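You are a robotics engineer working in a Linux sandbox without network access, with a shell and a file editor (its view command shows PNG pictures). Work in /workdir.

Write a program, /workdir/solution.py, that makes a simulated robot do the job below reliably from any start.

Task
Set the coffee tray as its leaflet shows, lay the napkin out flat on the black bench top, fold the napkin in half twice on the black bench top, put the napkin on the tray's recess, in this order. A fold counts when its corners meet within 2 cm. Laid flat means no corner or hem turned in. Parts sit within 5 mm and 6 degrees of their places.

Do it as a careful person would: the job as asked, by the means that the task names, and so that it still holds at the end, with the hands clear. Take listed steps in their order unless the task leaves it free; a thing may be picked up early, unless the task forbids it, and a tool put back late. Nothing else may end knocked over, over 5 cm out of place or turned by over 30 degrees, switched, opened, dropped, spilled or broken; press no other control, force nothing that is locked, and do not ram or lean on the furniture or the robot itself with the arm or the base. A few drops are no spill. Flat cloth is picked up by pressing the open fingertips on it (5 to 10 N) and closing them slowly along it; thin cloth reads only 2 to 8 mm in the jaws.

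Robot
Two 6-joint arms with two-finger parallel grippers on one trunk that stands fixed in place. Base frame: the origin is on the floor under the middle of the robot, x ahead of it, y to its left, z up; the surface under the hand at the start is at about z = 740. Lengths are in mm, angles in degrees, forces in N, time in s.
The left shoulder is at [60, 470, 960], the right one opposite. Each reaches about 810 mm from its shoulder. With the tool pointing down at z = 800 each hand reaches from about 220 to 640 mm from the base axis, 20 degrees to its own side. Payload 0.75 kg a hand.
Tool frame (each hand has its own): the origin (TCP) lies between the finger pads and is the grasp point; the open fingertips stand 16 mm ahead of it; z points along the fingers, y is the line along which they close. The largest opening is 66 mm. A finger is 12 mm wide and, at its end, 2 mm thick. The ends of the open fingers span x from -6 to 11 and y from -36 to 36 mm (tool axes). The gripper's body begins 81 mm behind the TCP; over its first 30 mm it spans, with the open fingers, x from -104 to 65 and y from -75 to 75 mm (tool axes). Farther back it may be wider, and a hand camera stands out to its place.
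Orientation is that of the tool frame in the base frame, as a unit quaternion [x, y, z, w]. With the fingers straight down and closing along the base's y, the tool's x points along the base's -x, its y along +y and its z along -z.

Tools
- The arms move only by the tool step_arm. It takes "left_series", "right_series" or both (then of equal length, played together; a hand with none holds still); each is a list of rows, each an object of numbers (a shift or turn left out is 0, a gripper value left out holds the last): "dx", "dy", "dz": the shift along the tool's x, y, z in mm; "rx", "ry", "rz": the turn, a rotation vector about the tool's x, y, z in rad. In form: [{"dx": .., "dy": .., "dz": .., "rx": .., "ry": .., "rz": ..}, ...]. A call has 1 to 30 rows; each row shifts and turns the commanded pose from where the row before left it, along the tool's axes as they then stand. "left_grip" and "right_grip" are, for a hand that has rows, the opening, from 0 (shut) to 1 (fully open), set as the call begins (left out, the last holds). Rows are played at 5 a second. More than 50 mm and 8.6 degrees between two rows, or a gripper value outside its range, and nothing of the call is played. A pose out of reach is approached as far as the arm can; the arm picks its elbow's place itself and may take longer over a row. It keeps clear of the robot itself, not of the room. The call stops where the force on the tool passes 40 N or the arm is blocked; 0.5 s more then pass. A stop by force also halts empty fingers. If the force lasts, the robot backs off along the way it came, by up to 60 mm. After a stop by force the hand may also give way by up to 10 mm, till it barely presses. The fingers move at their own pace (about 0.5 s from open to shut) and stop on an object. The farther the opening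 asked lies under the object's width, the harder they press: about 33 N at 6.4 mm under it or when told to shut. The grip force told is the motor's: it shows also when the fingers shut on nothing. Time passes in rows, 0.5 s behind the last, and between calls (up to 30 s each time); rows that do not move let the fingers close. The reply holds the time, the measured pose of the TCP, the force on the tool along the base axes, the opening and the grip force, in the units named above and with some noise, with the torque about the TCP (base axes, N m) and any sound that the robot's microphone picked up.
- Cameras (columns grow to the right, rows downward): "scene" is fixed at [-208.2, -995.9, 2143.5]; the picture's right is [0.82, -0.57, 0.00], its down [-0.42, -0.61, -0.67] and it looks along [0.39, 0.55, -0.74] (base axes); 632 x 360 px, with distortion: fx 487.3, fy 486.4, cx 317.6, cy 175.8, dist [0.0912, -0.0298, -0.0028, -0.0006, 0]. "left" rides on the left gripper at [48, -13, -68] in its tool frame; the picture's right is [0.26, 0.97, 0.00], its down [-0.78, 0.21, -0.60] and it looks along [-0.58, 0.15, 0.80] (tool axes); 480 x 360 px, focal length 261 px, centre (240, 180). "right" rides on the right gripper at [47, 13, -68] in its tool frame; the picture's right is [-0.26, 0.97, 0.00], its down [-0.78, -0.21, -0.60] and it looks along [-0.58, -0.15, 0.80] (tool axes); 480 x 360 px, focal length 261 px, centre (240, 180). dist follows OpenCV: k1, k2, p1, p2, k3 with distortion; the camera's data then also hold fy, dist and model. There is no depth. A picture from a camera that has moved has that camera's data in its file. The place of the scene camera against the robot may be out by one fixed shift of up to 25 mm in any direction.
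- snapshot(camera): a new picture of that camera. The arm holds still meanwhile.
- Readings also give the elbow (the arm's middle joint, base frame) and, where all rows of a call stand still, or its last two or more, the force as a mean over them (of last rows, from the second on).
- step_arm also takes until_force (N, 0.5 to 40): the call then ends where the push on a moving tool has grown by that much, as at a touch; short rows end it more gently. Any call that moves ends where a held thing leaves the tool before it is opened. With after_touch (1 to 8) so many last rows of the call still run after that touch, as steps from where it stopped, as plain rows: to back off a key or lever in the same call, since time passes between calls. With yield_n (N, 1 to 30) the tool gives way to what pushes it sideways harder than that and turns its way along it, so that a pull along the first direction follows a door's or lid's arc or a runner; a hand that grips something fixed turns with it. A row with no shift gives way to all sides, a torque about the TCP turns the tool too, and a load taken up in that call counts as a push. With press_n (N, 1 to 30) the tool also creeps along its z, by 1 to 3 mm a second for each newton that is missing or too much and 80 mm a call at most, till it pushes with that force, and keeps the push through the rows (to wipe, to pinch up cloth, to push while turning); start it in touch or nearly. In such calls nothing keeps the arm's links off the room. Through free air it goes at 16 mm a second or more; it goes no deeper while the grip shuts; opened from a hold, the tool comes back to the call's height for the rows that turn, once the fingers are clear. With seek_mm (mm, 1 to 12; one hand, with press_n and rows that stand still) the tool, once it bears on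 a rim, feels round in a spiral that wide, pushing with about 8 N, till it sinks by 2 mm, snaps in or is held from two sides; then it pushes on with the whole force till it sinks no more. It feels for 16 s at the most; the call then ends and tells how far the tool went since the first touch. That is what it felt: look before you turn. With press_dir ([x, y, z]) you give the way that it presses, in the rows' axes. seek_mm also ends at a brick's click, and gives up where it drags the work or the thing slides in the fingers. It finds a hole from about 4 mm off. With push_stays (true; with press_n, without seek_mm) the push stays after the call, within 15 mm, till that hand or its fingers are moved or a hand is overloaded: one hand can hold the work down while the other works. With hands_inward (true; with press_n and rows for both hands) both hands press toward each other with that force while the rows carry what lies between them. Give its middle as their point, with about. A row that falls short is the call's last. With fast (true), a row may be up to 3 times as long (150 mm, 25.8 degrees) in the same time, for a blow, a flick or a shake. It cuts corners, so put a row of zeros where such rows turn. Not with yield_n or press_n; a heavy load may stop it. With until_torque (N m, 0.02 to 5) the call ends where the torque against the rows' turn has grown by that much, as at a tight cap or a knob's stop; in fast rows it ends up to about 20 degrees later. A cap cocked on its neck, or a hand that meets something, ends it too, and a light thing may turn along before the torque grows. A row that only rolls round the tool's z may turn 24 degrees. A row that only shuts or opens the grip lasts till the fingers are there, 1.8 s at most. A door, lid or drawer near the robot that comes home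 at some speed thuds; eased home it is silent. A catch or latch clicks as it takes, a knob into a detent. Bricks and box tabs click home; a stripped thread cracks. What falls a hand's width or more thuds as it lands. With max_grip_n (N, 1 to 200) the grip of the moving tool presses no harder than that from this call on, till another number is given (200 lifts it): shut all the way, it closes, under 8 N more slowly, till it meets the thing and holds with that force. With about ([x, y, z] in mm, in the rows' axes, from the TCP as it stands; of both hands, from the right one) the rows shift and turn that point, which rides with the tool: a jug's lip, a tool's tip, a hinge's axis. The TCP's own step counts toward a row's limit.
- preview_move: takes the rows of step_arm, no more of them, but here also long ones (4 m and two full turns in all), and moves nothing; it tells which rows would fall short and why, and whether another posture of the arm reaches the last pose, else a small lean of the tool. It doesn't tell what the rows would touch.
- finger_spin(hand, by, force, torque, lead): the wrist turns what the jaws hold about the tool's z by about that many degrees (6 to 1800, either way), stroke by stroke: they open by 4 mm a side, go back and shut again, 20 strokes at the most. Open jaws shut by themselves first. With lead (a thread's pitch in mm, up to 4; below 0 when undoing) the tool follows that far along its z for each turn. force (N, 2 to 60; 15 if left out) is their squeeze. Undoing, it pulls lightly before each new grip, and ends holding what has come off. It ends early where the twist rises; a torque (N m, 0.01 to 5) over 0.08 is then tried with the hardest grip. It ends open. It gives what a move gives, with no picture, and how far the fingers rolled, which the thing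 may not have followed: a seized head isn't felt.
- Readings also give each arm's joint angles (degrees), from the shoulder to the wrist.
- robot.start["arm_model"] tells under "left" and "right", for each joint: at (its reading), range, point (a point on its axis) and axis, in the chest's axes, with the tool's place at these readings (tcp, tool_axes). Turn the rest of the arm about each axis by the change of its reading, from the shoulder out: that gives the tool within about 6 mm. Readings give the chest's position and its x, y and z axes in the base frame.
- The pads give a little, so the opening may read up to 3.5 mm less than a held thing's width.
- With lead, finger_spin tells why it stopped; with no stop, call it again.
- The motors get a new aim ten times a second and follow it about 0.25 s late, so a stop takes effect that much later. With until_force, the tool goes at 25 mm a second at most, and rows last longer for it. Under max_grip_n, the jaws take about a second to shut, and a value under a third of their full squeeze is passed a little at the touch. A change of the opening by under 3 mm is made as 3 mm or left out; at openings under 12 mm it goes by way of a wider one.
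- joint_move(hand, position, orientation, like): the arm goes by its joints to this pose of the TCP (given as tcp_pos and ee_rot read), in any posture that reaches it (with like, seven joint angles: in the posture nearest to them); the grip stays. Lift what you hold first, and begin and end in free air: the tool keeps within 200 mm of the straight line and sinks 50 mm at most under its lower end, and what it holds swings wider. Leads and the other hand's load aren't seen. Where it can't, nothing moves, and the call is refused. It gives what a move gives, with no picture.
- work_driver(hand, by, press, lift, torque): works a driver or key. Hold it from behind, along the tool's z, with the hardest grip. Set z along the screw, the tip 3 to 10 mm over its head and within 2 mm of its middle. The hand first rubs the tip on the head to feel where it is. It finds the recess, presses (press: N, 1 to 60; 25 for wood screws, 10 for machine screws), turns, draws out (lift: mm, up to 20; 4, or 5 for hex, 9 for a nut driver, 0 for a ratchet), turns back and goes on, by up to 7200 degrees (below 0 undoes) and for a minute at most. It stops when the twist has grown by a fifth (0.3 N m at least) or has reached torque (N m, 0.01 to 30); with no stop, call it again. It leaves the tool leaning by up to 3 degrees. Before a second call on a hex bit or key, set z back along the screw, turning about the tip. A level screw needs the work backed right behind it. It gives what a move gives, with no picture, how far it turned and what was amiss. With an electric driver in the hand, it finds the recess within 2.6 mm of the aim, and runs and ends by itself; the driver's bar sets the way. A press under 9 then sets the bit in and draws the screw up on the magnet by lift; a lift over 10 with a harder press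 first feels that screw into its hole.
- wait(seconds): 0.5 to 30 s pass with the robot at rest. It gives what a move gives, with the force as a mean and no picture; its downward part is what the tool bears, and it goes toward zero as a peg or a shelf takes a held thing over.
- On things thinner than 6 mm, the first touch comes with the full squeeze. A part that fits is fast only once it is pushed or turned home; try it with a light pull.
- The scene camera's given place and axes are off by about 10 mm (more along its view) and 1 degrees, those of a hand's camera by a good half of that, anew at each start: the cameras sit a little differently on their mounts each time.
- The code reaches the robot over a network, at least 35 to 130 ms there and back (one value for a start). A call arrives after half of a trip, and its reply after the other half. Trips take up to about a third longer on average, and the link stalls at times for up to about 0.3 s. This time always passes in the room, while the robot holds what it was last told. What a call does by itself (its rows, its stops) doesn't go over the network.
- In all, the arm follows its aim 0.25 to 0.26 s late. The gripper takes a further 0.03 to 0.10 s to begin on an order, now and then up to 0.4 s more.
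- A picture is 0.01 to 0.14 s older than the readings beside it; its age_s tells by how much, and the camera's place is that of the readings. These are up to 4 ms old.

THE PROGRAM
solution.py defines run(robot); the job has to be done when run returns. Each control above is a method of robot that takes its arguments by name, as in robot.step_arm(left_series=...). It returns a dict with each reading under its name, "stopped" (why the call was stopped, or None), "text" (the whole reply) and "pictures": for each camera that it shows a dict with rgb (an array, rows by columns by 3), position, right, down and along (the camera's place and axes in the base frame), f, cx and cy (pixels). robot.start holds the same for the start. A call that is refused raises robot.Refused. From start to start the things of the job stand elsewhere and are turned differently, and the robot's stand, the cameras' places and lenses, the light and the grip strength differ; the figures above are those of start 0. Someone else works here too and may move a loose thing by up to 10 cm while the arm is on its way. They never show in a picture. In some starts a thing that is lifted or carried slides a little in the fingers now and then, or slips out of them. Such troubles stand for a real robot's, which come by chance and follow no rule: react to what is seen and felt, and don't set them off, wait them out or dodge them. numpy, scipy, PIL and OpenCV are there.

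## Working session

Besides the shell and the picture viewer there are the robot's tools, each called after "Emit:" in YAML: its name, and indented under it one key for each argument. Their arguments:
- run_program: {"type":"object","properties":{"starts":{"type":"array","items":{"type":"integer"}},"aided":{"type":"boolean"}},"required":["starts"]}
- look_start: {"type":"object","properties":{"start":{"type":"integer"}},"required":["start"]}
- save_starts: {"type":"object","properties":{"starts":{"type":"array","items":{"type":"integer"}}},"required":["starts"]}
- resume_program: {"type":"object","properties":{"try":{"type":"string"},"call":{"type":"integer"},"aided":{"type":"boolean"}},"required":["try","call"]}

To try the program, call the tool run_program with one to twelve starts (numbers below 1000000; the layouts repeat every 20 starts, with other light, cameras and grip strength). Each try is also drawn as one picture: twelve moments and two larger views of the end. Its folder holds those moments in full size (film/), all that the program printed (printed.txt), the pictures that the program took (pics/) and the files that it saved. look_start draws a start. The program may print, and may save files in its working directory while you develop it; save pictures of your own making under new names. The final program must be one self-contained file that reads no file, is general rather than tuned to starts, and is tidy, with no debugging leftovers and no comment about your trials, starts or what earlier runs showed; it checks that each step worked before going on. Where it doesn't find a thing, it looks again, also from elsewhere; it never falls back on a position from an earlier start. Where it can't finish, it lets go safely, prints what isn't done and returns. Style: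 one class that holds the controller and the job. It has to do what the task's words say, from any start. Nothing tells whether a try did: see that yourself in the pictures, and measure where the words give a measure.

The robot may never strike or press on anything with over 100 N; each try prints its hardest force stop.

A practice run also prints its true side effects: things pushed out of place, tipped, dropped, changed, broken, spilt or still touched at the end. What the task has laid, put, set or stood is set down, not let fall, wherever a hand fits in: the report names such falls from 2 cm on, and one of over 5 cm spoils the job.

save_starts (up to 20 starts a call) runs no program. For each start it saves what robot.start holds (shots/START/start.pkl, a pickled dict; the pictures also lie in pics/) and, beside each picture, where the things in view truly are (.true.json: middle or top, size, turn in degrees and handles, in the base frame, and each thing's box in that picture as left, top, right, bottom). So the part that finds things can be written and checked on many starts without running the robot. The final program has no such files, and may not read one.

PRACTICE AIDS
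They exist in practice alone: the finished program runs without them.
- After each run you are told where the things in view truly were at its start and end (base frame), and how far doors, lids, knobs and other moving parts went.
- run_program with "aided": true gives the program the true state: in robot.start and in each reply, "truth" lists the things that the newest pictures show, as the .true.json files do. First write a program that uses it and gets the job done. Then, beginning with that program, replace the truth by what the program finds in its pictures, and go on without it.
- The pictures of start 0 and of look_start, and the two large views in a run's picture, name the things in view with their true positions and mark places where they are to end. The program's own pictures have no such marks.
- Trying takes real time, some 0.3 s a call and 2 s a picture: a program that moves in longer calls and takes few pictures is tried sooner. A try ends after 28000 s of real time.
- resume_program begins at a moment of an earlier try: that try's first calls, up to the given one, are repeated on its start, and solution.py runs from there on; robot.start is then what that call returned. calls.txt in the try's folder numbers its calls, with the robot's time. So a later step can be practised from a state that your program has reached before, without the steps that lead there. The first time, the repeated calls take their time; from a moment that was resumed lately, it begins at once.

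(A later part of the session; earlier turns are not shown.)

```bash
cd /workdir; cat src/00_head.py src/05_helpers.py src/10_arm.py
```

```text
"""Sets the coffee tray, then spreads the napkin, folds it twice and lays it in the tray's recess.

Lengths are in mm and angles in degrees.  Poses are (position, rotation matrix) in the base frame.
The tray doubles as a calibration target: every picture of it refines a model of each arm's errors.
"""
import itertools
from types import SimpleNamespace as Record

import cv2
import numpy as np
from scipy import ndimage
from scipy.spatial.transform import Rotation

UP = np.array([0.0, 0.0, 1.0])
SIDE = {"left": -1, "right": 1}
OTHER = {"left": "right", "right": "left"}

# Arm: link lengths, joint limits kept a little inside the true ones, and the joints' softness.
UPPER_ARM, ELBOW_OFFSET, FOREARM, HAND = 300.0, 60.0, 300.0, 200.0
JOINT_LOW = np.array([-100.0, -60.0, 27.0, -150.0, 12.0, -168.0])
JOINT_HIGH = np.array([100.0, 70.5, 160.0, 150.0, 120.0, 168.0])
COMPLIANCE = np.array([1.0, 0.19, 0.21, 3.0, 1.2, 3.0])  # degrees per N m
STAND_X = 256.0  # how near a low gripper's body may come to the robot's stand
FREE_FORCE = 2.0  # the upward force that friction makes a hand read on its way down

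# Gripper, in the tool frame; a finger's y counts outward from half the opening.
OPENING = 66.0
GRIP = 20.0  # squeeze on the parts, N
TIP = np.array([2.5, 0.0, 16.5])
FINGER_SECTIONS = ((17.0, -2.0, 8.0, 0.0, 2.5), (-36.0, -24.0, 27.0, 4.0, 26.0), (-70.0, -22.0, 22.0, 4.0, 27.0))
BODY_BOXES = (((-23, -76, -99), (21, 76, -75)), ((15, -26, -96), (68, 26, -66)), ((-118, -23, -138), (-20, 23, -95)),
              ((-40, -32, -230), (32, 32, -95)))

# Spread of the arm errors: joint offsets, base shift, base lean, camera shift, camera turn.
ERROR_SPREAD = np.array([0.7, 0.7, 1.0, 2.5, 2.0, 2.0, 5, 5, 3, 0.35, 0.35, 5, 5, 5, 0.8, 0.8, 0.8])
ERRORS = {"left": np.arange(17), "right": np.arange(17, 34)}
TRAY_POSE = np.arange(34, 37)

# Tray, in its own frame: u points from the recess to the seats, v to the left.
BENCH_Z, RECESS_Z, PLATE_Z, RIM_Z = 740.0, 748.0, 755.0, 758.0
TRAY_HALF = np.array([172.0, 115.0])
PLATE_U, RECESS_U = 26.0, -69.0
SEATS = {"glass": (132.5, 72.8, 21.1), "dish": (132.5, 0.0, 25.6), "pumpkin": (132.5, -72.8, 23.1),
         "pot": (61.7, 72.8, 25.4), "jug": (61.7, 0.0, 19.6), "saucer": (61.7, -72.8, 27.4)}

# The parts in the leaflet's order.
#   rim: height, then the radii of the edges seen there; bulge: half height of a rounded body; skirt: a disc's thickness
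#   hue: log(R/G), log(G/B) and log brightness against the bench; patch: the radii between which that colour shows
#   grip: width, fingertips' height and pad depth of the hold; lug: reach and radius of a handle or spout
#   on: the part that carries it; foot: the height of its foot when set; yaw and period: its turn when set
PARTS = {name: Record(**{"bulge": 0.0, "skirt": 0.0, "lug": None, "on": None, "foot": RECESS_Z, "yaw": None, "period": 360.0, **spec})
         for name, spec in dict(
    glass=dict(radius=23.0, height=72.0, rim=(72.0, 21.3, 23.1), hue=(0.0, 0.0, 0.1), patch=(0, 20), grip=(45, 51, 9)),
    dish=dict(radius=24.5, height=12.0, rim=(11.5, 22.0, 24.8), hue=(0.23, 0.8, 0.4), patch=(0, 22), grip=(49, 5.5, 3)),
    candle=dict(radius=19.0, height=22.0, rim=(22.0, 19.1), hue=(0.02, 0.08, 1.1), patch=(0, 18), grip=(38, 11, 5),
                on="dish", foot=752.0),
    pumpkin=dict(radius=25.5, height=46.0, rim=(19.0, 25.0), hue=(0.55, 0.85, 0.45), patch=(6, 22), grip=(49, 13, 6),
                 bulge=21.0, yaw=0.0, period=36.0),
    pot=dict(radius=25.0, height=38.0, rim=(38.0, 22.0, 24.8), hue=(0.42, 0.1, 0.2), patch=(22.5, 25), grip=(49, 19, 9)),
    lid=dict(radius=26.0, height=26.0, rim=(12.0, 26.0), hue=(0.15, 0.24, 0.65), patch=(0, 24), grip=(17, 16, 4),
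             skirt=4.0, on="pot", foot=779.0),
    jug=dict(radius=20.5, height=52.0, rim=(52.0, 15.0, 18.3), hue=(0.02, 0.08, 1.0), patch=(15, 18), grip=(36.5, 36, 12),
             lug=(18.0, 6.0), yaw=90.0),
    saucer=dict(radius=29.0, height=16.0, rim=(16.0, 29.1), hue=(0.02, 0.08, 1.0), patch=(0, 28), grip=(57, 9, 4)),
    cup=dict(radius=26.5, height=50.0, rim=(50.0, 23.8, 26.7), hue=(-0.22, 0.14, 0.2), patch=(24, 26.5), grip=(53, 31, 9),
             lug=(35.0, 9.0), yaw=-90.0, on="saucer", foot=753.0),
).items()}

HEADINGS, TILTS = np.arange(-180.0, 180.0, 6.0), np.arange(-42.0, 52.0, 3.0)  # the holds that are tried

# The bench in the frame of the tray as first seen: where parts may stand and where the napkin has room (each as near
# right and far left corner), the wall, the two leaning leaflets (foot, end, side) and the next table's things.
PARTS_AREA = np.array([[-215.0, -312.0], [350.0, 115.0]])
BENCH_FREE = np.array([[-205.0, 117.0], [222.0, 500.0]])
WALL_U = 378.0
LEAFLETS = ((218.0, 90.0, 1), (170.0, -308.0, -1))
CLUTTER_V, CLUTTER_Z = -335.0, 772.0

NAPKIN = 296.0  # side

def turn(axis, degrees):
    """Rotation matrix about the x, y or z axis."""
    c, s = np.cos(np.radians(degrees)), np.sin(np.radians(degrees))
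    if axis == "x":
        return np.array([[1, 0, 0], [0, c, -s], [0, s, c]])
    if axis == "y":
        return np.array([[c, 0, s], [0, 1, 0], [-s, 0, c]])
    return np.array([[c, -s, 0], [s, c, 0], [0, 0, 1]])


def spin(vector):
    """Rotation matrix of a rotation vector in degrees."""
    return cv2.Rodrigues(np.radians(np.asarray(vector, float)))[0]


def spin_vector(matrix):
    return np.degrees(Rotation.from_matrix(matrix).as_rotvec())


def tool_axes(heading, tilt=0.0):
    """Tool orientation whose camera looks toward `heading`; a positive tilt leans the fingers that way."""
    return turn("z", heading) @ turn("y", 180.0 - tilt)


def wrap(degrees, period=360.0):
    return (degrees + period / 2) % period - period / 2


def bearing(vector):
    return np.degrees(np.arctan2(vector[1], vector[0]))


def direction(degrees):
    """Level unit vector (or vectors) at the given bearing."""
    a = np.radians(degrees)
    return np.stack([np.cos(a), np.sin(a), np.zeros_like(a)], -1)


def length(vectors):
    return np.linalg.norm(vectors, axis=-1)


def unit(vectors):
    return vectors / np.maximum(length(vectors), 1e-9)[..., None]


def at_height(point, z):
    return np.array([point[0], point[1], z], float)


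def at_height_all(points, z):
    return points * [1, 1, 0] + z * UP


def box_corners(low, high):
    return np.array(np.meshgrid(*zip(low, high), indexing="ij"), float).reshape(3, -1).T


def sample(image, pixels, outside=0.0):
    """Bilinear samples of an image at an array of (column, row) positions."""
    flat = np.clip(pixels, -1e4, 1e4).reshape(-1, pixels.shape[-2], 2).astype(np.float32)
    values = cv2.remap(image, flat, None, cv2.INTER_LINEAR, borderValue=(outside,) * 4)
    return values.reshape(pixels.shape[:-1] + image.shape[2:])


class CoffeeTrayJob:
    """Controller of the two arms, and the job that it does."""

    class Trouble(Exception):
        """A step that cannot be finished."""

    def __init__(self, robot):
        self.robot = robot
        self.reading, self.gap, self.command, self.mount = {}, {}, {}, {}
        self.note(robot.start)
        for hand in SIDE:
            position, axes = self.command[hand] = self.reading[hand]
            eye, eye_axes = self.given_pose(robot.start["pictures"][hand])
            self.mount[hand] = axes.T @ (eye - position), axes.T @ eye_axes
        self.estimate = np.zeros(37)
        self.sightings = []
        self.trace = [] #DEV
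        self.covariance = np.eye(34) #DEV
        self.parts, self.heading, self.twist, self.skins = {}, {}, {}, {}
        self.slant = dict.fromkeys(SIDE, 0)
        self.done = []
        self.friction = {hand: np.zeros((2, 6)) for hand in SIDE}
        self.adrift = set()

    # ---------------------------------------------------------------- kinematics

    @staticmethod
    def shoulder(hand):
        return np.array([60.0, -470.0 * SIDE[hand], 960.0])

    def forward(self, hand, q):
        """Tool pose of the ideal arm."""
        side = SIDE[hand]
        axes = turn("z", side * q[0]) @ turn("y", q[1])
        position = self.shoulder(hand) + axes @ [ELBOW_OFFSET, 0.0, UPPER_ARM]
        axes = axes @ turn("y", q[2])
        position = position + FOREARM * axes[:, 2]
        axes = axes @ turn("z", side * q[3]) @ turn("y", q[4]) @ turn("z", side * q[5])
        return position + HAND * axes[:, 2], axes

    def inverse(self, hand, position, axes):
        """Joint angles of the ideal arm, elbow up; a pose out of reach gives the stretched arm."""
        side, upper = SIDE[hand], np.hypot(ELBOW_OFFSET, UPPER_ARM)
        wrist = position - HAND * axes[:, 2] - self.shoulder(hand)
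        bend = np.arccos(np.clip((wrist @ wrist - upper ** 2 - FOREARM ** 2) / (2 * upper * FOREARM), -1, 1))
        crook = np.arctan2(ELBOW_OFFSET, UPPER_ARM)
        lean = np.arctan2(np.hypot(*wrist[:2]), wrist[2])
        lean -= np.arctan2(FOREARM * np.sin(bend), upper + FOREARM * np.cos(bend))
        swing = np.arctan2(wrist[1], wrist[0])
        m = (turn("z", np.degrees(swing)) @ turn("y", np.degrees(lean + bend))).T @ axes
        return np.degrees([side * swing, lean - crook, bend + crook, side * np.arctan2(m[1, 2], m[0, 2]),
                           np.arccos(np.clip(m[2, 2], -1, 1)), side * np.arctan2(m[2, 1], -m[2, 0])])

    def true_pose(self, hand, q, errors=None):
        """Where the tool really is when the joints read q."""
        errors = self.estimate[ERRORS[hand]] if errors is None else errors
        position, axes = self.forward(hand, q + errors[:6])
        lean, base = spin([errors[9], errors[10], 0.0]), self.shoulder(hand)
        return base + errors[6:9] + lean @ (position - base), lean @ axes

    def joints_for(self, hand, position, axes):
        """The joint readings at which the tool really has this pose."""
        errors = self.estimate[ERRORS[hand]]
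        lean, base = spin([errors[9], errors[10], 0.0]), self.shoulder(hand)
        return self.inverse(hand, base + lean.T @ (position - base - errors[6:9]), lean.T @ axes) - errors[:6]

    def reaches(self, hand, position, axes, margin=0.0):
        """Whether the joints allow this pose, with the gripper clear of the robot's stand."""
        q = self.joints_for(hand, position, axes)
        x, _, z = self.forward(hand, q)[0] - 100 * axes[:, 2]
        clear = z > 1000 or x > STAND_X - 0.45 * max(z - 857, 0)
        return bool(clear and np.all(q > JOINT_LOW + margin) and np.all(q < JOINT_HIGH - margin))

    def joints(self, hand):
        return self.inverse(hand, *self.reading[hand])

    def pose(self, hand):
        return self.true_pose(hand, self.joints(hand))

    def camera_on_tool(self, hand, errors=None):
        errors = self.estimate[ERRORS[hand]] if errors is None else errors
        return self.mount[hand][0] + errors[11:14], spin(errors[14:17]) @ self.mount[hand][1]

    # ---------------------------------------------------------------- motion

    def note(self, reply):
        for hand in SIDE:
            axes = Rotation.from_quat(reply[hand + "_ee_rot"]).as_matrix()
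            self.reading[hand] = np.array(reply[hand + "_tcp_pos"], float), axes
            self.gap[hand] = reply[hand + "_finger_gap"]
        self.reply = reply

    def dead_band(self, hand, q):
        """Middle and half width of the range in which a joint's command may lie off its angle at rest."""
        upper, fore, tool = np.sin(np.radians([q[1] + 11.3, q[1] + q[2], q[1] + q[2] + q[4]]))
        weight = 6.2 * upper + 3.6 * fore + 0.65 * tool + 0.12  # rough torque at the shoulder, N m
        low, high = self.friction[hand]
        half = np.array([0.1, 0.45 + 0.05 * weight, 0.3, 0.15, 0.2, 0.2])
        return (np.array([0.0, -0.1 - 0.15 * weight, -0.25, 0.0, 0.0, 0.0]) + (high + low) / 2,
                np.maximum(half + (high - low) / 2, 0.4 * half))

    def play(self, aims, gap=None, step=48.0, **options):
        """Sends each hand in `aims` through its commanded joint angles; tells whether no stop came."""
        rows, poses = {hand: [] for hand in aims}, {hand: [self.command[hand]] for hand in aims}
        for postures in zip(*aims.values()):
            moves = []
            for hand, q in zip(aims, postures):
                (position, axes), (goal, goal_axes) = poses[hand][-1], self.forward(hand, q)
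                moves.append((goal - position, spin_vector(axes.T @ goal_axes)))
            count = int(max(max(1, np.ceil(length(a) / step), np.ceil(length(b) / 8.4)) for a, b in moves))
            for hand, (shift, rotation) in zip(aims, moves):
                for _ in range(count):
                    position, axes = poses[hand][-1]
                    values = np.r_[axes.T @ shift, np.radians(rotation)] / count
                    rows[hand].append(dict(zip(("dx", "dy", "dz", "rx", "ry", "rz"), values.tolist())))
                    poses[hand].append((position + shift / count, axes @ spin(rotation / count)))
        if gap is not None:
            options.update({hand + "_grip": float(np.clip(gap / OPENING, 0, 1)) for hand in aims})
        for first in range(0, max(map(len, rows.values())), 30):
            series = {hand + "_series": rows[hand][first:first + 30] for hand in aims}
            self.note(self.robot.step_arm(**series, **options))
            if self.reply["stopped"] or any("out of reach" in key for key in self.reply):
                self.command.update({hand: self.reading[hand] for hand in aims})
                self.adrift.update(aims)
                self.log("STOPPED", self.reply["stopped"], [v for k, v in self.reply.items() if "out of reach" in k]) #DEV
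                return False
            self.command.update({hand: poses[hand][:first + 31][-1] for hand in aims})
        return True

    def give(self, hand, q, force):
        """Angles by which the soft joints must be led for the fingertips to exert this force."""
        poses = [self.forward(hand, q + 0.01 * e) for e in np.vstack([np.zeros(6), np.eye(6)])]
        tips = np.array([position + axes @ TIP for position, axes in poses])
        return COMPLIANCE * ((tips[1:] - tips[0]) @ force) / np.radians(0.01) / 1000

    def follow(self, paths, rest=0, **options):
        """Moves each hand through the joint angles of its path, leading each joint by its friction.

        `rest` more rows let the arm come to a stand, and the friction is learnt from where it does.
        """
        aims, ways = {hand: [] for hand in paths}, {}
        for hand, path in paths.items():
            if hand in self.adrift and self.tip(hand)[2] > RIM_Z + 60:
                self.synchronise(hand)
            first = before = self.joints(hand)
            middle, half = self.dead_band(hand, before)
            drag = np.clip((self.inverse(hand, *self.command[hand]) - before - middle) / half, -1, 1)
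            for q in path + path[-1:] * rest:
                middle, half = self.dead_band(hand, q)
                drag = np.clip(drag + (q - before) / 0.12, -1, 1)
                aims[hand].append(q + middle + half * drag)
                before = q
            ways[hand] = np.where((before - first) * drag > 1.0, np.trunc(drag), 0)
        if not self.play(aims, **options):
            return False
        for hand, way in ways.items():
            if rest and hand not in self.adrift and self.tip(hand)[2] > BENCH_Z + 10:
                short = np.clip(paths[hand][-1] - self.joints(hand), -0.6, 0.6)
                self.friction[hand] += 0.3 * short * np.array([way < 0, way > 0])
        return True

    def bear_down(self, hand, force, floor, tries=5):
        """Leads the fingertips down until they press with this force; `floor` is where they should touch."""
        felt = self.reply[hand + "_ft_force"][2] - FREE_FORCE
        for _ in range(tries):
            q, (position, axes) = self.joints(hand), self.pose(hand)
            air = np.clip(self.tip(hand)[2] - floor, 0, 8) if felt < 2.5 else 0.0
            lead = self.joints_for(hand, position - air * UP, axes) - q + self.give(hand, q, (felt - force) * UP)
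            aim = self.inverse(hand, *self.command[hand]) + lead
            if not self.play({hand: [aim, aim, aim]}):
                return False
            felt = self.reply.get(hand + "_mean force", self.reply[hand + "_ft_force"])[2] - FREE_FORCE
            if felt > force - 1.5:
                return True
        return False

    def straight(self, hand, start, goal, step):
        """Joint angles along the straight line between two tool poses."""
        rotation = spin_vector(start[1].T @ goal[1])
        count = int(max(1, np.ceil(length(goal[0] - start[0]) / step), np.ceil(length(rotation) / 7.0)))
        return [self.joints_for(hand, start[0] + (goal[0] - start[0]) * t, start[1] @ spin(rotation * t))
                for t in np.arange(1, count + 1) / count]

    def sweep(self, hand, start, goal, step=38.0):
        """Joint angles evenly spaced between two postures."""
        ways = [self.forward(hand, start + (goal - start) * t) for t in np.linspace(0, 1, 5)]
        travel = sum(length(b[0] - a[0]) for a, b in zip(ways, ways[1:]))
        turning = sum(length(spin_vector(a[1].T @ b[1])) for a, b in zip(ways, ways[1:]))
        count = int(max(1, np.ceil(travel / step), np.ceil(turning / 7.2)))
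        return [start + (goal - start) * t for t in np.arange(1, count + 1) / count]

    def line_to(self, hand, position, axes=None, step=25.0, **options):
        start = self.pose(hand)
        goal = np.asarray(position, float), start[1] if axes is None else axes
        return self.follow({hand: self.straight(hand, start, goal, step)}, **options)

    def swing_to(self, hand, position, axes, **options):
        """Takes an empty hand to a pose by its joints, arching over what stands in the way."""
        start, goal = self.joints(hand), self.joints_for(hand, np.asarray(position, float), axes)
        path = self.sweep(hand, start, goal)
        share = np.arange(1, len(path) + 1) / len(path)

        def room(q):
            pose = self.true_pose(hand, q)
            return min(self.clearance(*pose, OPENING), self.room_beside(hand, *pose))

        least = min(25.0, room(start) - 2, room(goal) - 2)
        for arch in range(0, 31, 5):
            raised = list(path - np.outer(np.sqrt(4 * share * (1 - share)), [0, arch, 0, 0, 0, 0]))
            if all(room(q) > least for q in raised):
                break
        if arch: self.log("arch", hand, arch, round(least)) #DEV
        return self.follow({hand: raised}, **options)

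    def set_gap(self, hand, gap, **options):
        return self.play({hand: [self.inverse(hand, *self.command[hand])]}, gap=gap, **options)

    def synchronise(self, hand):
        """Makes the commanded pose known, by commanding it outright where the arm stands."""
        q = self.joints(hand)
        position, axes = self.forward(hand, q + self.dead_band(hand, q)[0])
        try:
            self.note(self.robot.joint_move(hand=hand, position=position.tolist(), like=np.insert(q, 2, 0).tolist(),
                                            orientation=Rotation.from_matrix(axes).as_quat().tolist()))
            self.command[hand] = self.reading[hand] if self.reply["stopped"] else (position, axes)
            self.adrift.discard(hand)
        except self.robot.Refused:
            pass

    def settle(self, hand, position, axes, point=np.zeros(3), within=(0.8, 1.5, 1.0), tries=6):
        """Works a point of the tool onto its place against the joints' friction.

        `within` holds the level distance, the height and the angle that may remain.
        """
        scale, boldness, step = np.repeat(within, (2, 1, 3)), np.full(6, 0.7), np.zeros(6)

        def miss(q):
            now, now_axes = self.true_pose(hand, q)
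            return np.r_[now + now_axes @ point - position - axes @ point, spin_vector(now_axes @ axes.T)] / scale

        for attempt in range(tries + 1):
            q = self.joints(hand)
            left = miss(q)
            self.trace.append(left * scale) #DEV
            if max(length(left[:2]), abs(left[2]), length(left[3:])) < 1:
                return True
            slopes = np.array([miss(q + 0.01 * e) - left for e in np.eye(6)]).T / 0.01
            before, step = step, -np.linalg.solve(slopes.T @ slopes + np.diag([1, 8, 3, 1, 1, 1]), slopes.T @ left)
            boldness[step * before < -0.01] *= 0.6
            aim = self.inverse(hand, *self.command[hand])
            middle, half = self.dead_band(hand, q)
            slack = np.maximum(half - np.sign(step) * (aim - q - middle), 0) * (np.abs(step) > 0.25 * half)
            if attempt == tries or not self.play({hand: [aim + step + boldness * np.sign(step) * slack] * 4}):
                return False

    def park(self, hand):
        position = np.array([270.0, -440.0 * SIDE[hand], 1020.0])
        if length(self.pose(hand)[0] - position) > 40:
            self.swing_to(hand, position, tool_axes(0))

    def use(self, hand):
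        """Gives one hand the whole bench."""
        self.park(OTHER[hand])
```

```bash
cd /workdir; cat src/20_camera.py src/40_room.py src/50_napkin.py src/60_cloth.py
```

```text
    # ---------------------------------------------------------------- pictures

    @staticmethod
    def given_pose(picture):
        axes = np.stack([picture["right"], picture["down"], picture["along"]], 1)
        return np.array(picture["position"], float), Rotation.from_matrix(axes).as_matrix()

    def make_view(self, camera, picture):
        eye, axes = self.given_pose(picture)
        rgb = cv2.GaussianBlur(np.asarray(picture["rgb"], np.float32), (0, 0), 0.7)
        view = Record(camera=camera, rgb=rgb, eye=eye, axes=axes, dist=picture.get("dist"),
                      focal=np.array([picture["f"], picture.get("fy", picture["f"])]),
                      centre=np.array([picture["cx"], picture["cy"]]) - 0.5,
                      free=np.ones(rgb.shape[:2], np.float32))
        if camera in SIDE:
            tool = axes @ self.mount[camera][1].T
            view.q, view.gap = self.inverse(camera, eye - tool @ self.mount[camera][0], tool), self.gap[camera]
            self.place_view(view)
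        return view

    def snap(self, camera):
        return self.make_view(camera, self.robot.snapshot(camera=camera)["pictures"][camera])

    def camera_pose(self, hand, q, errors):
        position, axes = self.true_pose(hand, q, errors)
        eye, eye_axes = self.camera_on_tool(hand, errors)
        return position + axes @ eye, axes @ eye_axes

    def place_view(self, view):
        """Brings a hand camera's pose, and the mask of what its fingers leave free, up to the calibration."""
        view.tool = self.true_pose(view.camera, view.q)
        view.eye, view.axes = self.camera_pose(view.camera, view.q, self.estimate[ERRORS[view.camera]])
        view.free = np.ones(view.rgb.shape[:2], np.float32)
        for piece in self.finger_pieces(view.gap):
            self.blank(view, view.free, view.tool[0] + piece @ view.tool[1].T)

    @staticmethod
    def project(view, points, pose=None):
        """Pixels of points; those behind the camera land far outside the picture."""
        eye, axes = pose or (view.eye, view.axes)
        local = (points - eye) @ axes
        xy = local[..., :2] / np.maximum(local[..., 2:], 1e-3)
        if view.dist is not None:
            k1, k2, p1, p2, k3 = view.dist
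            x, y = xy[..., 0], xy[..., 1]
            r2 = np.minimum(x * x + y * y, 1.0)
            radial = 1 + r2 * (k1 + r2 * (k2 + r2 * k3))
            xy = np.stack([x * radial + 2 * p1 * x * y + p2 * (r2 + 2 * x * x),
                           y * radial + 2 * p2 * x * y + p1 * (r2 + 2 * y * y)], -1)
        return xy * view.focal + view.centre

    def blank(self, view, mask, points, grow=3):
        """Clears the convex outline of these points in a mask."""
        points = points[(points - view.eye) @ view.axes[:, 2] > 4]
        if len(points) > 2:
            hull = cv2.convexHull(np.clip(self.project(view, points), -5000, 5000).round().astype(np.int32))
            cv2.fillConvexPoly(mask, hull, 0)
            if grow:
                cv2.polylines(mask, [hull], True, 0, 2 * grow)

    def from_above(self, view, image, grid, outside=0.0):
        """An image resampled at a grid of points in the room."""
        return sample(image, self.project(view, grid), outside)

    @staticmethod
    def level_grid(low, high, z, pitch):
        """Points of a level rectangle; the first index runs along x, the second along y."""
        x, y = np.meshgrid(np.arange(low[0], high[0], pitch), np.arange(low[1], high[1], pitch), indexing="ij")
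        return np.stack([x, y, np.full(x.shape, z)], -1)

    def across(self, view, points, tangents, outward, pose):
        """Pixels of points on an edge, and the edge's outward normals in the picture."""
        pixels = self.project(view, points, pose)
        along = unit(self.project(view, points + 0.1 * tangents, pose) - pixels)
        normals = along[:, ::-1] * [-1, 1]
        side = np.sum((self.project(view, points + 0.1 * outward, pose) - pixels) * normals, 1)
        return pixels, normals * np.where(side < 0, -1, 1)[:, None]

    @staticmethod
    def profiles(image, free, pixels, normals, reach):
        """Slopes of an image per pixel along lines across an edge, the offsets, and where they are seen."""
        offsets = np.arange(-np.ceil(reach) - 1, np.ceil(reach) + 1.1, 0.5)
        lines = pixels[:, None] + offsets[:, None] * normals[:, None]
        return np.gradient(sample(image, lines), 0.5, axis=1), offsets, sample(free, lines) > 0.99

    @staticmethod
    def peaks(response, offsets, seen, least):
        """Offset of the strongest response on each line, and whether it is a clear one."""
        response = np.where(ndimage.minimum_filter1d(seen, 3, axis=1, mode="constant"), response, -np.inf)
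        best = np.clip(response.argmax(1), 1, len(offsets) - 2)
        a, b, c = (np.maximum(response[np.arange(len(best)), best + k], -1e3) for k in (-1, 0, 1))
        found = (b > least) & (a > -1e3) & (c > -1e3) & seen[:, len(offsets) // 2]
        return offsets[best] + 0.5 * np.clip(0.5 * (a - c) / np.minimum(a - 2 * b + c, -1e-6), -0.5, 0.5), found

    def aim(self, hand, target, distance, axes):
        """Tool position at which the hand's camera looks at a target from this distance."""
        eye, eye_axes = self.camera_on_tool(hand)
        return target - axes @ (eye + distance * eye_axes[:, 2])

    def look_down(self, hand, target, distance, heading=None, least_tilt=-24):
        """Takes a picture of a place from as steeply above it as the arm allows, with a heading near the given one."""
        outward = bearing(target - self.shoulder(hand))
        aside = 0.0 if heading is None else wrap(heading - outward)
        for share, tilt in itertools.product((1.0, 0.7, 0.4, 0.0), range(least_tilt, 45, 4)):
            axes = tool_axes(outward + share * aside, tilt)
            position = self.aim(hand, target, distance, axes)
            position[2] = max(position[2], BENCH_Z + 125)
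            if self.reaches(hand, position, axes, 5) and min(self.clearance(position, axes, OPENING),
                                                             self.room_beside(hand, position, axes)) > 25:
                self.swing_to(hand, position, axes, gap=OPENING, rest=3)
                self.heading[hand] = outward + share * aside
                return self.snap(hand)
        return self.look_down(hand, target + 0.1 * at_height([400.0, 0.0] - target[:2], 0), distance + 15, heading, least_tilt)

    # ---------------------------------------------------------------- keeping clear

    @staticmethod
    def skin(corners, pitch):
        """Points on the faces of a six-sided piece, given by its corners in the order of `box_corners`."""
        cube = corners.reshape(2, 2, 2, 3)
        counts = [int(length(np.diff(cube, axis=k)).max() / pitch) + 2 for k in range(3)]
        shares = np.stack(np.meshgrid(*[np.linspace(0, 1, n) for n in counts], indexing="ij"), -1).reshape(-1, 3)
        shares = shares[np.any((shares == 0) | (shares == 1), 1)]
        a, b, c = (np.stack([1 - share, share], 1) for share in shares.T)
        return np.einsum("ni,nj,nk,ijkl->nl", a, b, c, cube)

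    def gripper_skin(self, gap):
        """Points on the gripper's surface in the tool frame: those of the fingers, and those of the body."""
        key = round(gap)
        if key not in self.skins:
            self.skins[key] = (np.vstack([self.skin(piece, 7.0) for piece in self.finger_pieces(key)]),
                               np.vstack([self.skin(box_corners(*box), 14.0) for box in BODY_BOXES]))
        return self.skins[key]

    def room_around(self, points, spared=(), tray=True):
        """Least distance of these points from the fixtures, the tray and all parts but the spared ones."""
        if not self.estimate[TRAY_POSE].any():
            return np.inf
        u, v, z = self.to_tray(points, self.bench).T
        room = min((WALL_U - u).min(), np.maximum(v - CLUTTER_V, z - CLUTTER_Z).min(),
                   *(np.maximum(0.89 * (foot - u) + 0.45 * (z - BENCH_Z), side * (end - v)).min() for foot, end, side in LEAFLETS))
        if tray:
            local = self.to_tray(points)
            rim = np.where(local[:, 0] > PLATE_U + 3, PLATE_Z, RIM_Z)
            room = min(room, np.maximum((np.abs(local[:, :2]) - TRAY_HALF).max(1), z - rim).min())
        for name, part in self.parts.items():
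            if name not in spared:
                room = min(room, self.distance_to(self.posts(part), points))
        return room

    def clearance(self, position, axes, gap, spared=(), over_tray=False):
        """Room around the gripper; its fingers may come near the spared parts, the bench and, if so told, the tray."""
        fingers, body = (position + points @ axes.T for points in self.gripper_skin(gap))
        return min(self.room_around(fingers, spared, not over_tray), self.room_around(body), body[:, 2].min() - BENCH_Z)

    def room_beside(self, hand, position, axes):
        """Distance of a gripper at this pose from the other gripper, its wrist included."""
        other = OTHER[hand]
        there, there_axes = self.pose(other)
        if length(position - 120 * axes[:, 2] - there + 120 * there_axes[:, 2]) > 380:
            return np.inf
        points = (position + np.vstack(self.gripper_skin(OPENING)) @ axes.T - there) @ there_axes
        boxes = [(piece.min(0), piece.max(0)) for piece in self.finger_pieces(self.gap[other])] + list(BODY_BOXES)
        return min(length(np.maximum(np.maximum(low - points, points - high), 0)).min() for low, high in boxes)

    @staticmethod
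    def posts(part):
        """Upright cylinders that hold a part, each as x, y, radius and top."""
        spec = PARTS[part.name]
        posts = [[*part.foot[:2], spec.radius, part.foot[2] + spec.height]]
        if spec.lug and part.yaw is None:
            posts[0][2] = sum(spec.lug)
        elif spec.lug:
            posts.append([*(part.foot + spec.lug[0] * direction(part.yaw))[:2], spec.lug[1], posts[0][3]])
        return np.array(posts)

    @staticmethod
    def distance_to(posts, points):
        return min(np.maximum(np.hypot(points[:, 0] - x, points[:, 1] - y) - radius, points[:, 2] - top).min()
                   for x, y, radius, top in posts)

    def part_hull(self, part):
        """Points around a part."""
        ring = direction(np.arange(0, 360, 30))
        return np.vstack([[x, y, z] + 1.04 * radius * ring for x, y, radius, top in self.posts(part)
                          for z in (part.foot[2], top)])

    # ---------------------------------------------------------------- seeing the napkin

    def on_bench(self, u, v, height=0.0):
        """A point over the bench, counted from the near right corner of its free part."""
        return self.on_tray([BENCH_FREE[0, 0] + u, BENCH_FREE[0, 1] + v, BENCH_Z + height], self.bench)

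    def napkin_view(self, view):
        """Takes the other hand and all that stands on the tray out of a picture's mask."""
        view.free = self.tray_free(view)
        other = OTHER[view.camera]
        position, axes = self.pose(other)
        for piece in self.finger_pieces(self.gap[other]) + [box_corners(*box) for box in BODY_BOXES]:
            self.blank(view, view.free, position + piece @ axes.T)
        return view

    def orange(self, view):
        """How much more orange than the bench each pixel of a picture is; against the tray's oak it takes more."""
        red, green, blue = np.moveaxis(view.rgb + 8, -1, 0)
        beside = view.free.copy()
        self.blank(view, beside, self.on_tray(box_corners([*-TRAY_HALF, BENCH_Z], [*TRAY_HALF, RIM_Z])))
        tint = np.log(red / blue)
        grey = np.clip(np.percentile(np.append(tint[beside > 0], 0.0), 15) + 0.05, -0.2, 0.15)
        return np.where(beside > 0, 0.55 * (tint - grey), np.log(red / green) - 0.4 * grey - 0.3).astype(np.float32)

    def hanging_end(self, views, hold):
        """Where to clamp the lowest end of the napkin that hangs from `hold`, carved out of its silhouettes."""
        level = self.level_grid(hold[:2] - 110, hold[:2] + 110, 0.0, 3.0).reshape(-1, 3)
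        heights = np.arange(hold[2] - 420, hold[2] - 150, 3.0)
        points = level + heights[:, None, None] * UP
        inside = np.ones(points.shape[:2], bool)
        for view in views:
            cloth = cv2.dilate(((self.orange(view) > 0.22) * view.free).astype(np.float32), np.ones((3, 3)))
            inside &= self.from_above(view, cloth, points) > 0.5
            cv2.imwrite("air_%03d_%d.png" % (self.robot.n, view is not views[0]), (view.rgb[..., ::-1] * (0.5 + 0.5 * cloth[..., None])).astype(np.uint8)) #DEV
        filled = np.flatnonzero(ndimage.minimum_filter1d(inside.sum(1), 12, origin=-6) > 0)
        return points[filled[0] + 8][inside[filled[0] + 8]].mean(0) if len(filled) and filled[0] + 8 < len(heights) else None

    def napkin_outline(self, views, reach_over=90.0, pitch=1.0):
        """Where the napkin covers the bench: its outline, running anticlockwise, and which of it is in sight."""
        grid = self.on_tray(self.level_grid(BENCH_FREE[0] - [40, reach_over], BENCH_FREE[1] + [0, 40], BENCH_Z + 1, pitch), self.bench)
        orange = np.full(grid.shape[:2], np.inf)
        self.mosaic = np.zeros(grid.shape) #DEV
        for view in views:
            seen, tint = self.from_above(view, view.free, grid) > 0.99, self.from_above(view, self.orange(view), grid)
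            self.mosaic = np.where((seen & (tint < orange + 0.1))[..., None], self.from_above(view, view.rgb, grid), self.mosaic) #DEV
            orange = np.where(seen, np.minimum(orange, tint), orange)
        seen = np.isfinite(orange)
        cloth = ndimage.binary_opening(seen & (orange > 0.22), iterations=1)
        contours = cv2.findContours(cloth.astype(np.uint8), cv2.RETR_EXTERNAL, cv2.CHAIN_APPROX_NONE)[0]
        contour = max(contours, key=cv2.contourArea, default=None)
        self.picture = np.dstack([cloth, seen, np.clip(np.where(seen, orange, 0), 0, 1)]) * 255.0, grid #DEV
        if contour is None or cv2.contourArea(contour) * pitch ** 2 < 300:
            return None
        columns, rows = contour[:, 0].T
        points = ndimage.gaussian_filter1d(grid[rows, columns], 1.5, axis=0, mode="wrap")
        sighted = ndimage.binary_erosion(seen, iterations=3)[rows, columns]
        run = np.r_[0.0, np.cumsum(length(np.roll(points, -1, 0) - points))]
        even = np.arange(0, run[-1], 1.0)
        points = np.stack([np.interp(even, run[:-1], column) for column in points.T], 1)
        sighted = np.interp(even, run[:-1], sighted) > 0.99
        area = np.cross(points, np.roll(points, -1, 0))[:, 2].sum() / 2
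        order = slice(None, None, 1 if area > 0 else -1)
        return Record(points=points[order], sighted=sighted[order], area=abs(area))

    @staticmethod
    def napkin_corners(outline, reach=45):
        """The outline's corners, each with its tip, angle, inward direction and the straight runs beside it."""
        points, count = outline.points, len(outline.points)
        before, after = (unit(np.roll(points, k, 0) - points) for k in (20, -20))
        bend = np.degrees(np.arctan2(np.cross(after, before)[:, 2], np.sum(before * after, 1))) % 360
        corners = []
        for index in np.flatnonzero((bend == ndimage.minimum_filter1d(bend, 31, mode="wrap")) & (bend < 140)):
            if not outline.sighted[(index + np.arange(-25, 26)) % count].all():
                continue
            sides, runs = [], []
            for way in (1, -1):
                side = points[(index + way * np.arange(5, min(300, count // 2))) % count]
                near = side[:reach - 5]
                along = np.linalg.svd(near - near.mean(0), full_matrices=False)[2][0]
                along *= np.sign(along @ (near[-1] - near[0]))
                astray = length(np.cross(side - near.mean(0), along)) > 4.0 + 0.07 * np.arange(len(side))
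                sides.append((near.mean(0), along))
                runs.append(5 + int(astray.argmax() if astray.any() else len(side)))
            (a, along_a), (b, along_b) = sides
            angle = np.degrees(np.arccos(np.clip(along_a @ along_b, -1, 1)))
            meet = a + along_a * np.cross(b - a, along_b)[2] / max(np.cross(along_a, along_b)[2], 0.1)
            tip = meet if length(meet - points[index]) < 6 else points[index]
            corners.append(Record(tip=at_height(tip, BENCH_Z), angle=angle, inward=unit(along_a + along_b), runs=runs,
                                  sides=(along_a, along_b), blunt=length(meet - points[index]), index=index))
        return corners

    # ---------------------------------------------------------------- handling cloth

    def tip(self, hand):
        position, axes = self.pose(hand)
        return position + axes @ TIP

    def leaning(self, hand, tip, heading):
        """Tool pose with the fingertips at or near `tip`, leaning no more than the reach and the hand's slant ask for."""
        least = self.slant[hand]
        outward = heading if least else bearing(tip - self.shoulder(hand))
        roll = np.clip(outward - heading, -162, 162)
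        for short in np.arange(0.0, 300.0, 5.0):
            near = tip - short * direction(outward)
            for lean in sorted(np.arange(least or -40.0, 95.0), key=abs) if short == 0 else np.arange(20.0, 95.0, 3.0):
                axes = tool_axes(outward, lean) @ turn("z", roll)
                q = self.joints_for(hand, near - axes @ TIP, axes)
                if q[1] < JOINT_HIGH[1] - 3 and 32 < q[2] < 150 and 16 < q[4] < 112:
                    if lean < 20 or self.clearance(near - axes @ TIP, axes, 0) > 10:
                        return near - axes @ TIP, axes
                    break
        return tip - axes @ TIP, axes

    def steady(self, paths):
        """Smooths joint paths over a hanging cloth's period, so that they do not set it swinging."""
        weights = np.convolve(np.full(5, 0.2), np.full(4, 0.25))
        padded = {hand: np.array([self.joints(hand)] * 7 + path + path[-1:] * 7) for hand, path in paths.items()}
        return {hand: list(np.stack([np.convolve(q, weights, "valid") for q in path.T], 1)) for hand, path in padded.items()}

    def carry(self, ways, step=26.0, **options):
        """Leads one hand or both along waypoints, each a point and the bearing in which the held cloth leaves it."""
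        marks = {}
        for hand, way in ways.items():
            rows = [np.r_[self.tip(hand), self.heading[hand]]]
            for point, inward in way:
                heading = rows[-1][3] + wrap(inward + self.twist[hand] - rows[-1][3])
                roll = heading - bearing(point - self.shoulder(hand))
                rows.append(np.r_[point, heading - 360 * np.sign(roll) * (abs(roll) > 205)])
            marks[hand] = np.array(rows)
        moves = np.array([np.diff(m, axis=0) for m in marks.values()])
        counts = np.maximum(length(moves[..., :3]) / step, np.abs(moves[..., 3]) / 7.0).max(0)
        times = np.concatenate([k + np.arange(1, n + 1) / n for k, n in enumerate(np.ceil(counts + 1e-6))])
        paths = {}
        for hand, m in marks.items():
            samples = np.stack([np.interp(times, np.arange(len(m)), column) for column in m.T], 1)
            first = self.pose(hand)[1]
            rest = spin_vector(self.leaning(hand, m[0, :3], m[0, 3])[1].T @ first)
            paths[hand] = []
            for t, row in zip(times, samples):
                position, axes = self.leaning(hand, row[:3], row[3])
                tip, axes = position + axes @ TIP, axes @ spin(rest * max(0.0, 1 - t))
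                paths[hand].append(self.joints_for(hand, tip - axes @ TIP, axes))
            self.heading[hand] = m[-1, 3]
        return self.follow(self.steady(paths), **options)

    def lead(self, ways, step=20.0, **options):
        """Leads one hand or both in step through waypoints, each given as (fingertips' place, tool orientation)."""
        paths, now = {hand: [] for hand in ways}, {hand: (self.tip(hand), self.pose(hand)[1]) for hand in ways}
        for marks in zip(*ways.values()):
            moves = {hand: (tip - now[hand][0], spin_vector(axes @ now[hand][1].T)) for hand, (tip, axes) in zip(ways, marks)}
            count = int(max(max(length(shift) / step, length(rotation) / 5) for shift, rotation in moves.values())) + 1
            for (hand, (shift, rotation)), k in itertools.product(moves.items(), np.arange(1, count + 1) / count):
                axes = spin(k * rotation) @ now[hand][1]
                paths[hand].append(self.joints_for(hand, now[hand][0] + k * shift - axes @ TIP, axes))
            now = dict(zip(ways, marks))
        return self.follow(self.steady(paths), **options)

    def pinch_pose(self, hand, point, line):
        """Heading and tool orientation, with level jaws, that reach a point on the bench; nearly along `line`."""
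        outward = bearing(point - self.shoulder(hand))
        best = None
        for change in sorted(range(-90, 91, 6), key=abs):
            way = outward + wrap(line + change - outward, 180)
            for tilt in sorted(range(self.slant[hand] or -45, 52, 3), key=abs):
                axes = tool_axes(way, tilt)
                if all(self.reaches(hand, point + [0, 0, z] - axes @ TIP, axes, 3) for z in (0, 30)):
                    cost = abs(tilt) + 0.5 * abs(change)
                    if best is not None and cost >= best[0]:
                        break
                    if self.clearance(point - axes @ TIP, axes, 46) > 5 and self.room_beside(hand, point - axes @ TIP, axes) > 15:
                        best = cost, way, axes
        return best and best[1:]

    def hover(self, hand, point, axes, gap, height=12.0):
        """Brings the fingertips down to just over a point on the bench."""
        at = point - axes @ TIP
        if length((self.tip(hand) - point)[:2]) > 60 or length(spin_vector(self.pose(hand)[1].T @ axes)) > 25:
            self.swing_to(hand, at + 50 * UP - 30 * axes[:, 2], axes, gap=gap)
        self.line_to(hand, at + (height + 14) * UP, axes, gap=gap)
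        self.line_to(hand, at + (height + 1) * UP, axes, step=8, rest=2)
        self.settle(hand, at + height * UP, axes, TIP, within=(2.0, max(1.0, height / 3), 1.0), tries=4)

    def touch_down(self, hand, point, axes, gap, force):
        """Presses the fingertips on a point of the cloth."""
        self.hover(hand, point, axes, gap)
        self.line_to(hand, point + 3 * UP - axes @ TIP, axes, step=5)
        return self.bear_down(hand, force, point[2] + 2)

    def slide(self, hand, shift, force=0.0, step=10.0, **options):
        """Moves the fingertips level by `shift`, bearing down with the given force."""
        start = self.pose(hand)
        path = self.straight(hand, start, (start[0] + shift, start[1]), step)
        return self.follow({hand: [q + self.give(hand, q, -force * UP) for q in path]}, **options)

    def pinch(self, hand, point, inward, gap=36.0, press=6.0):
        """Presses the open fingertips on the cloth and closes them slowly; tells whether they hold it.

        The pleat that they raise runs along the bearing `inward`.
        """
        pose = self.pinch_pose(hand, point, inward)
        if pose is None:
            return False
        self.heading[hand], axes = pose
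        self.twist[hand] = wrap(pose[0] - inward)
        self.touch_down(hand, point, axes, gap, press)
        say = lambda tag: self.log(tag, hand, self.gap[hand], self.tip(hand) - point, self.reply[hand + "_ft_force"], round(inward), round(self.heading[hand]), round(np.degrees(np.arccos(-axes[2, 2])))) #DEV
        say("press") #DEV
        self.set_gap(hand, 0, max_grip_n=7)
        self.set_gap(hand, 0, max_grip_n=200)
        say("firm") #DEV
        return self.holds_cloth(hand)

    def holds_cloth(self, hand):
        return 0.7 < self.gap[hand] < 15

    def let_go(self, hand, gap=36.0):
        """Opens the fingers and draws them off the cloth."""
        self.set_gap(hand, gap)
        position, axes = self.pose(hand)
        self.line_to(hand, position + [0, 0, 50] - 30 * axes[:, 2])
```

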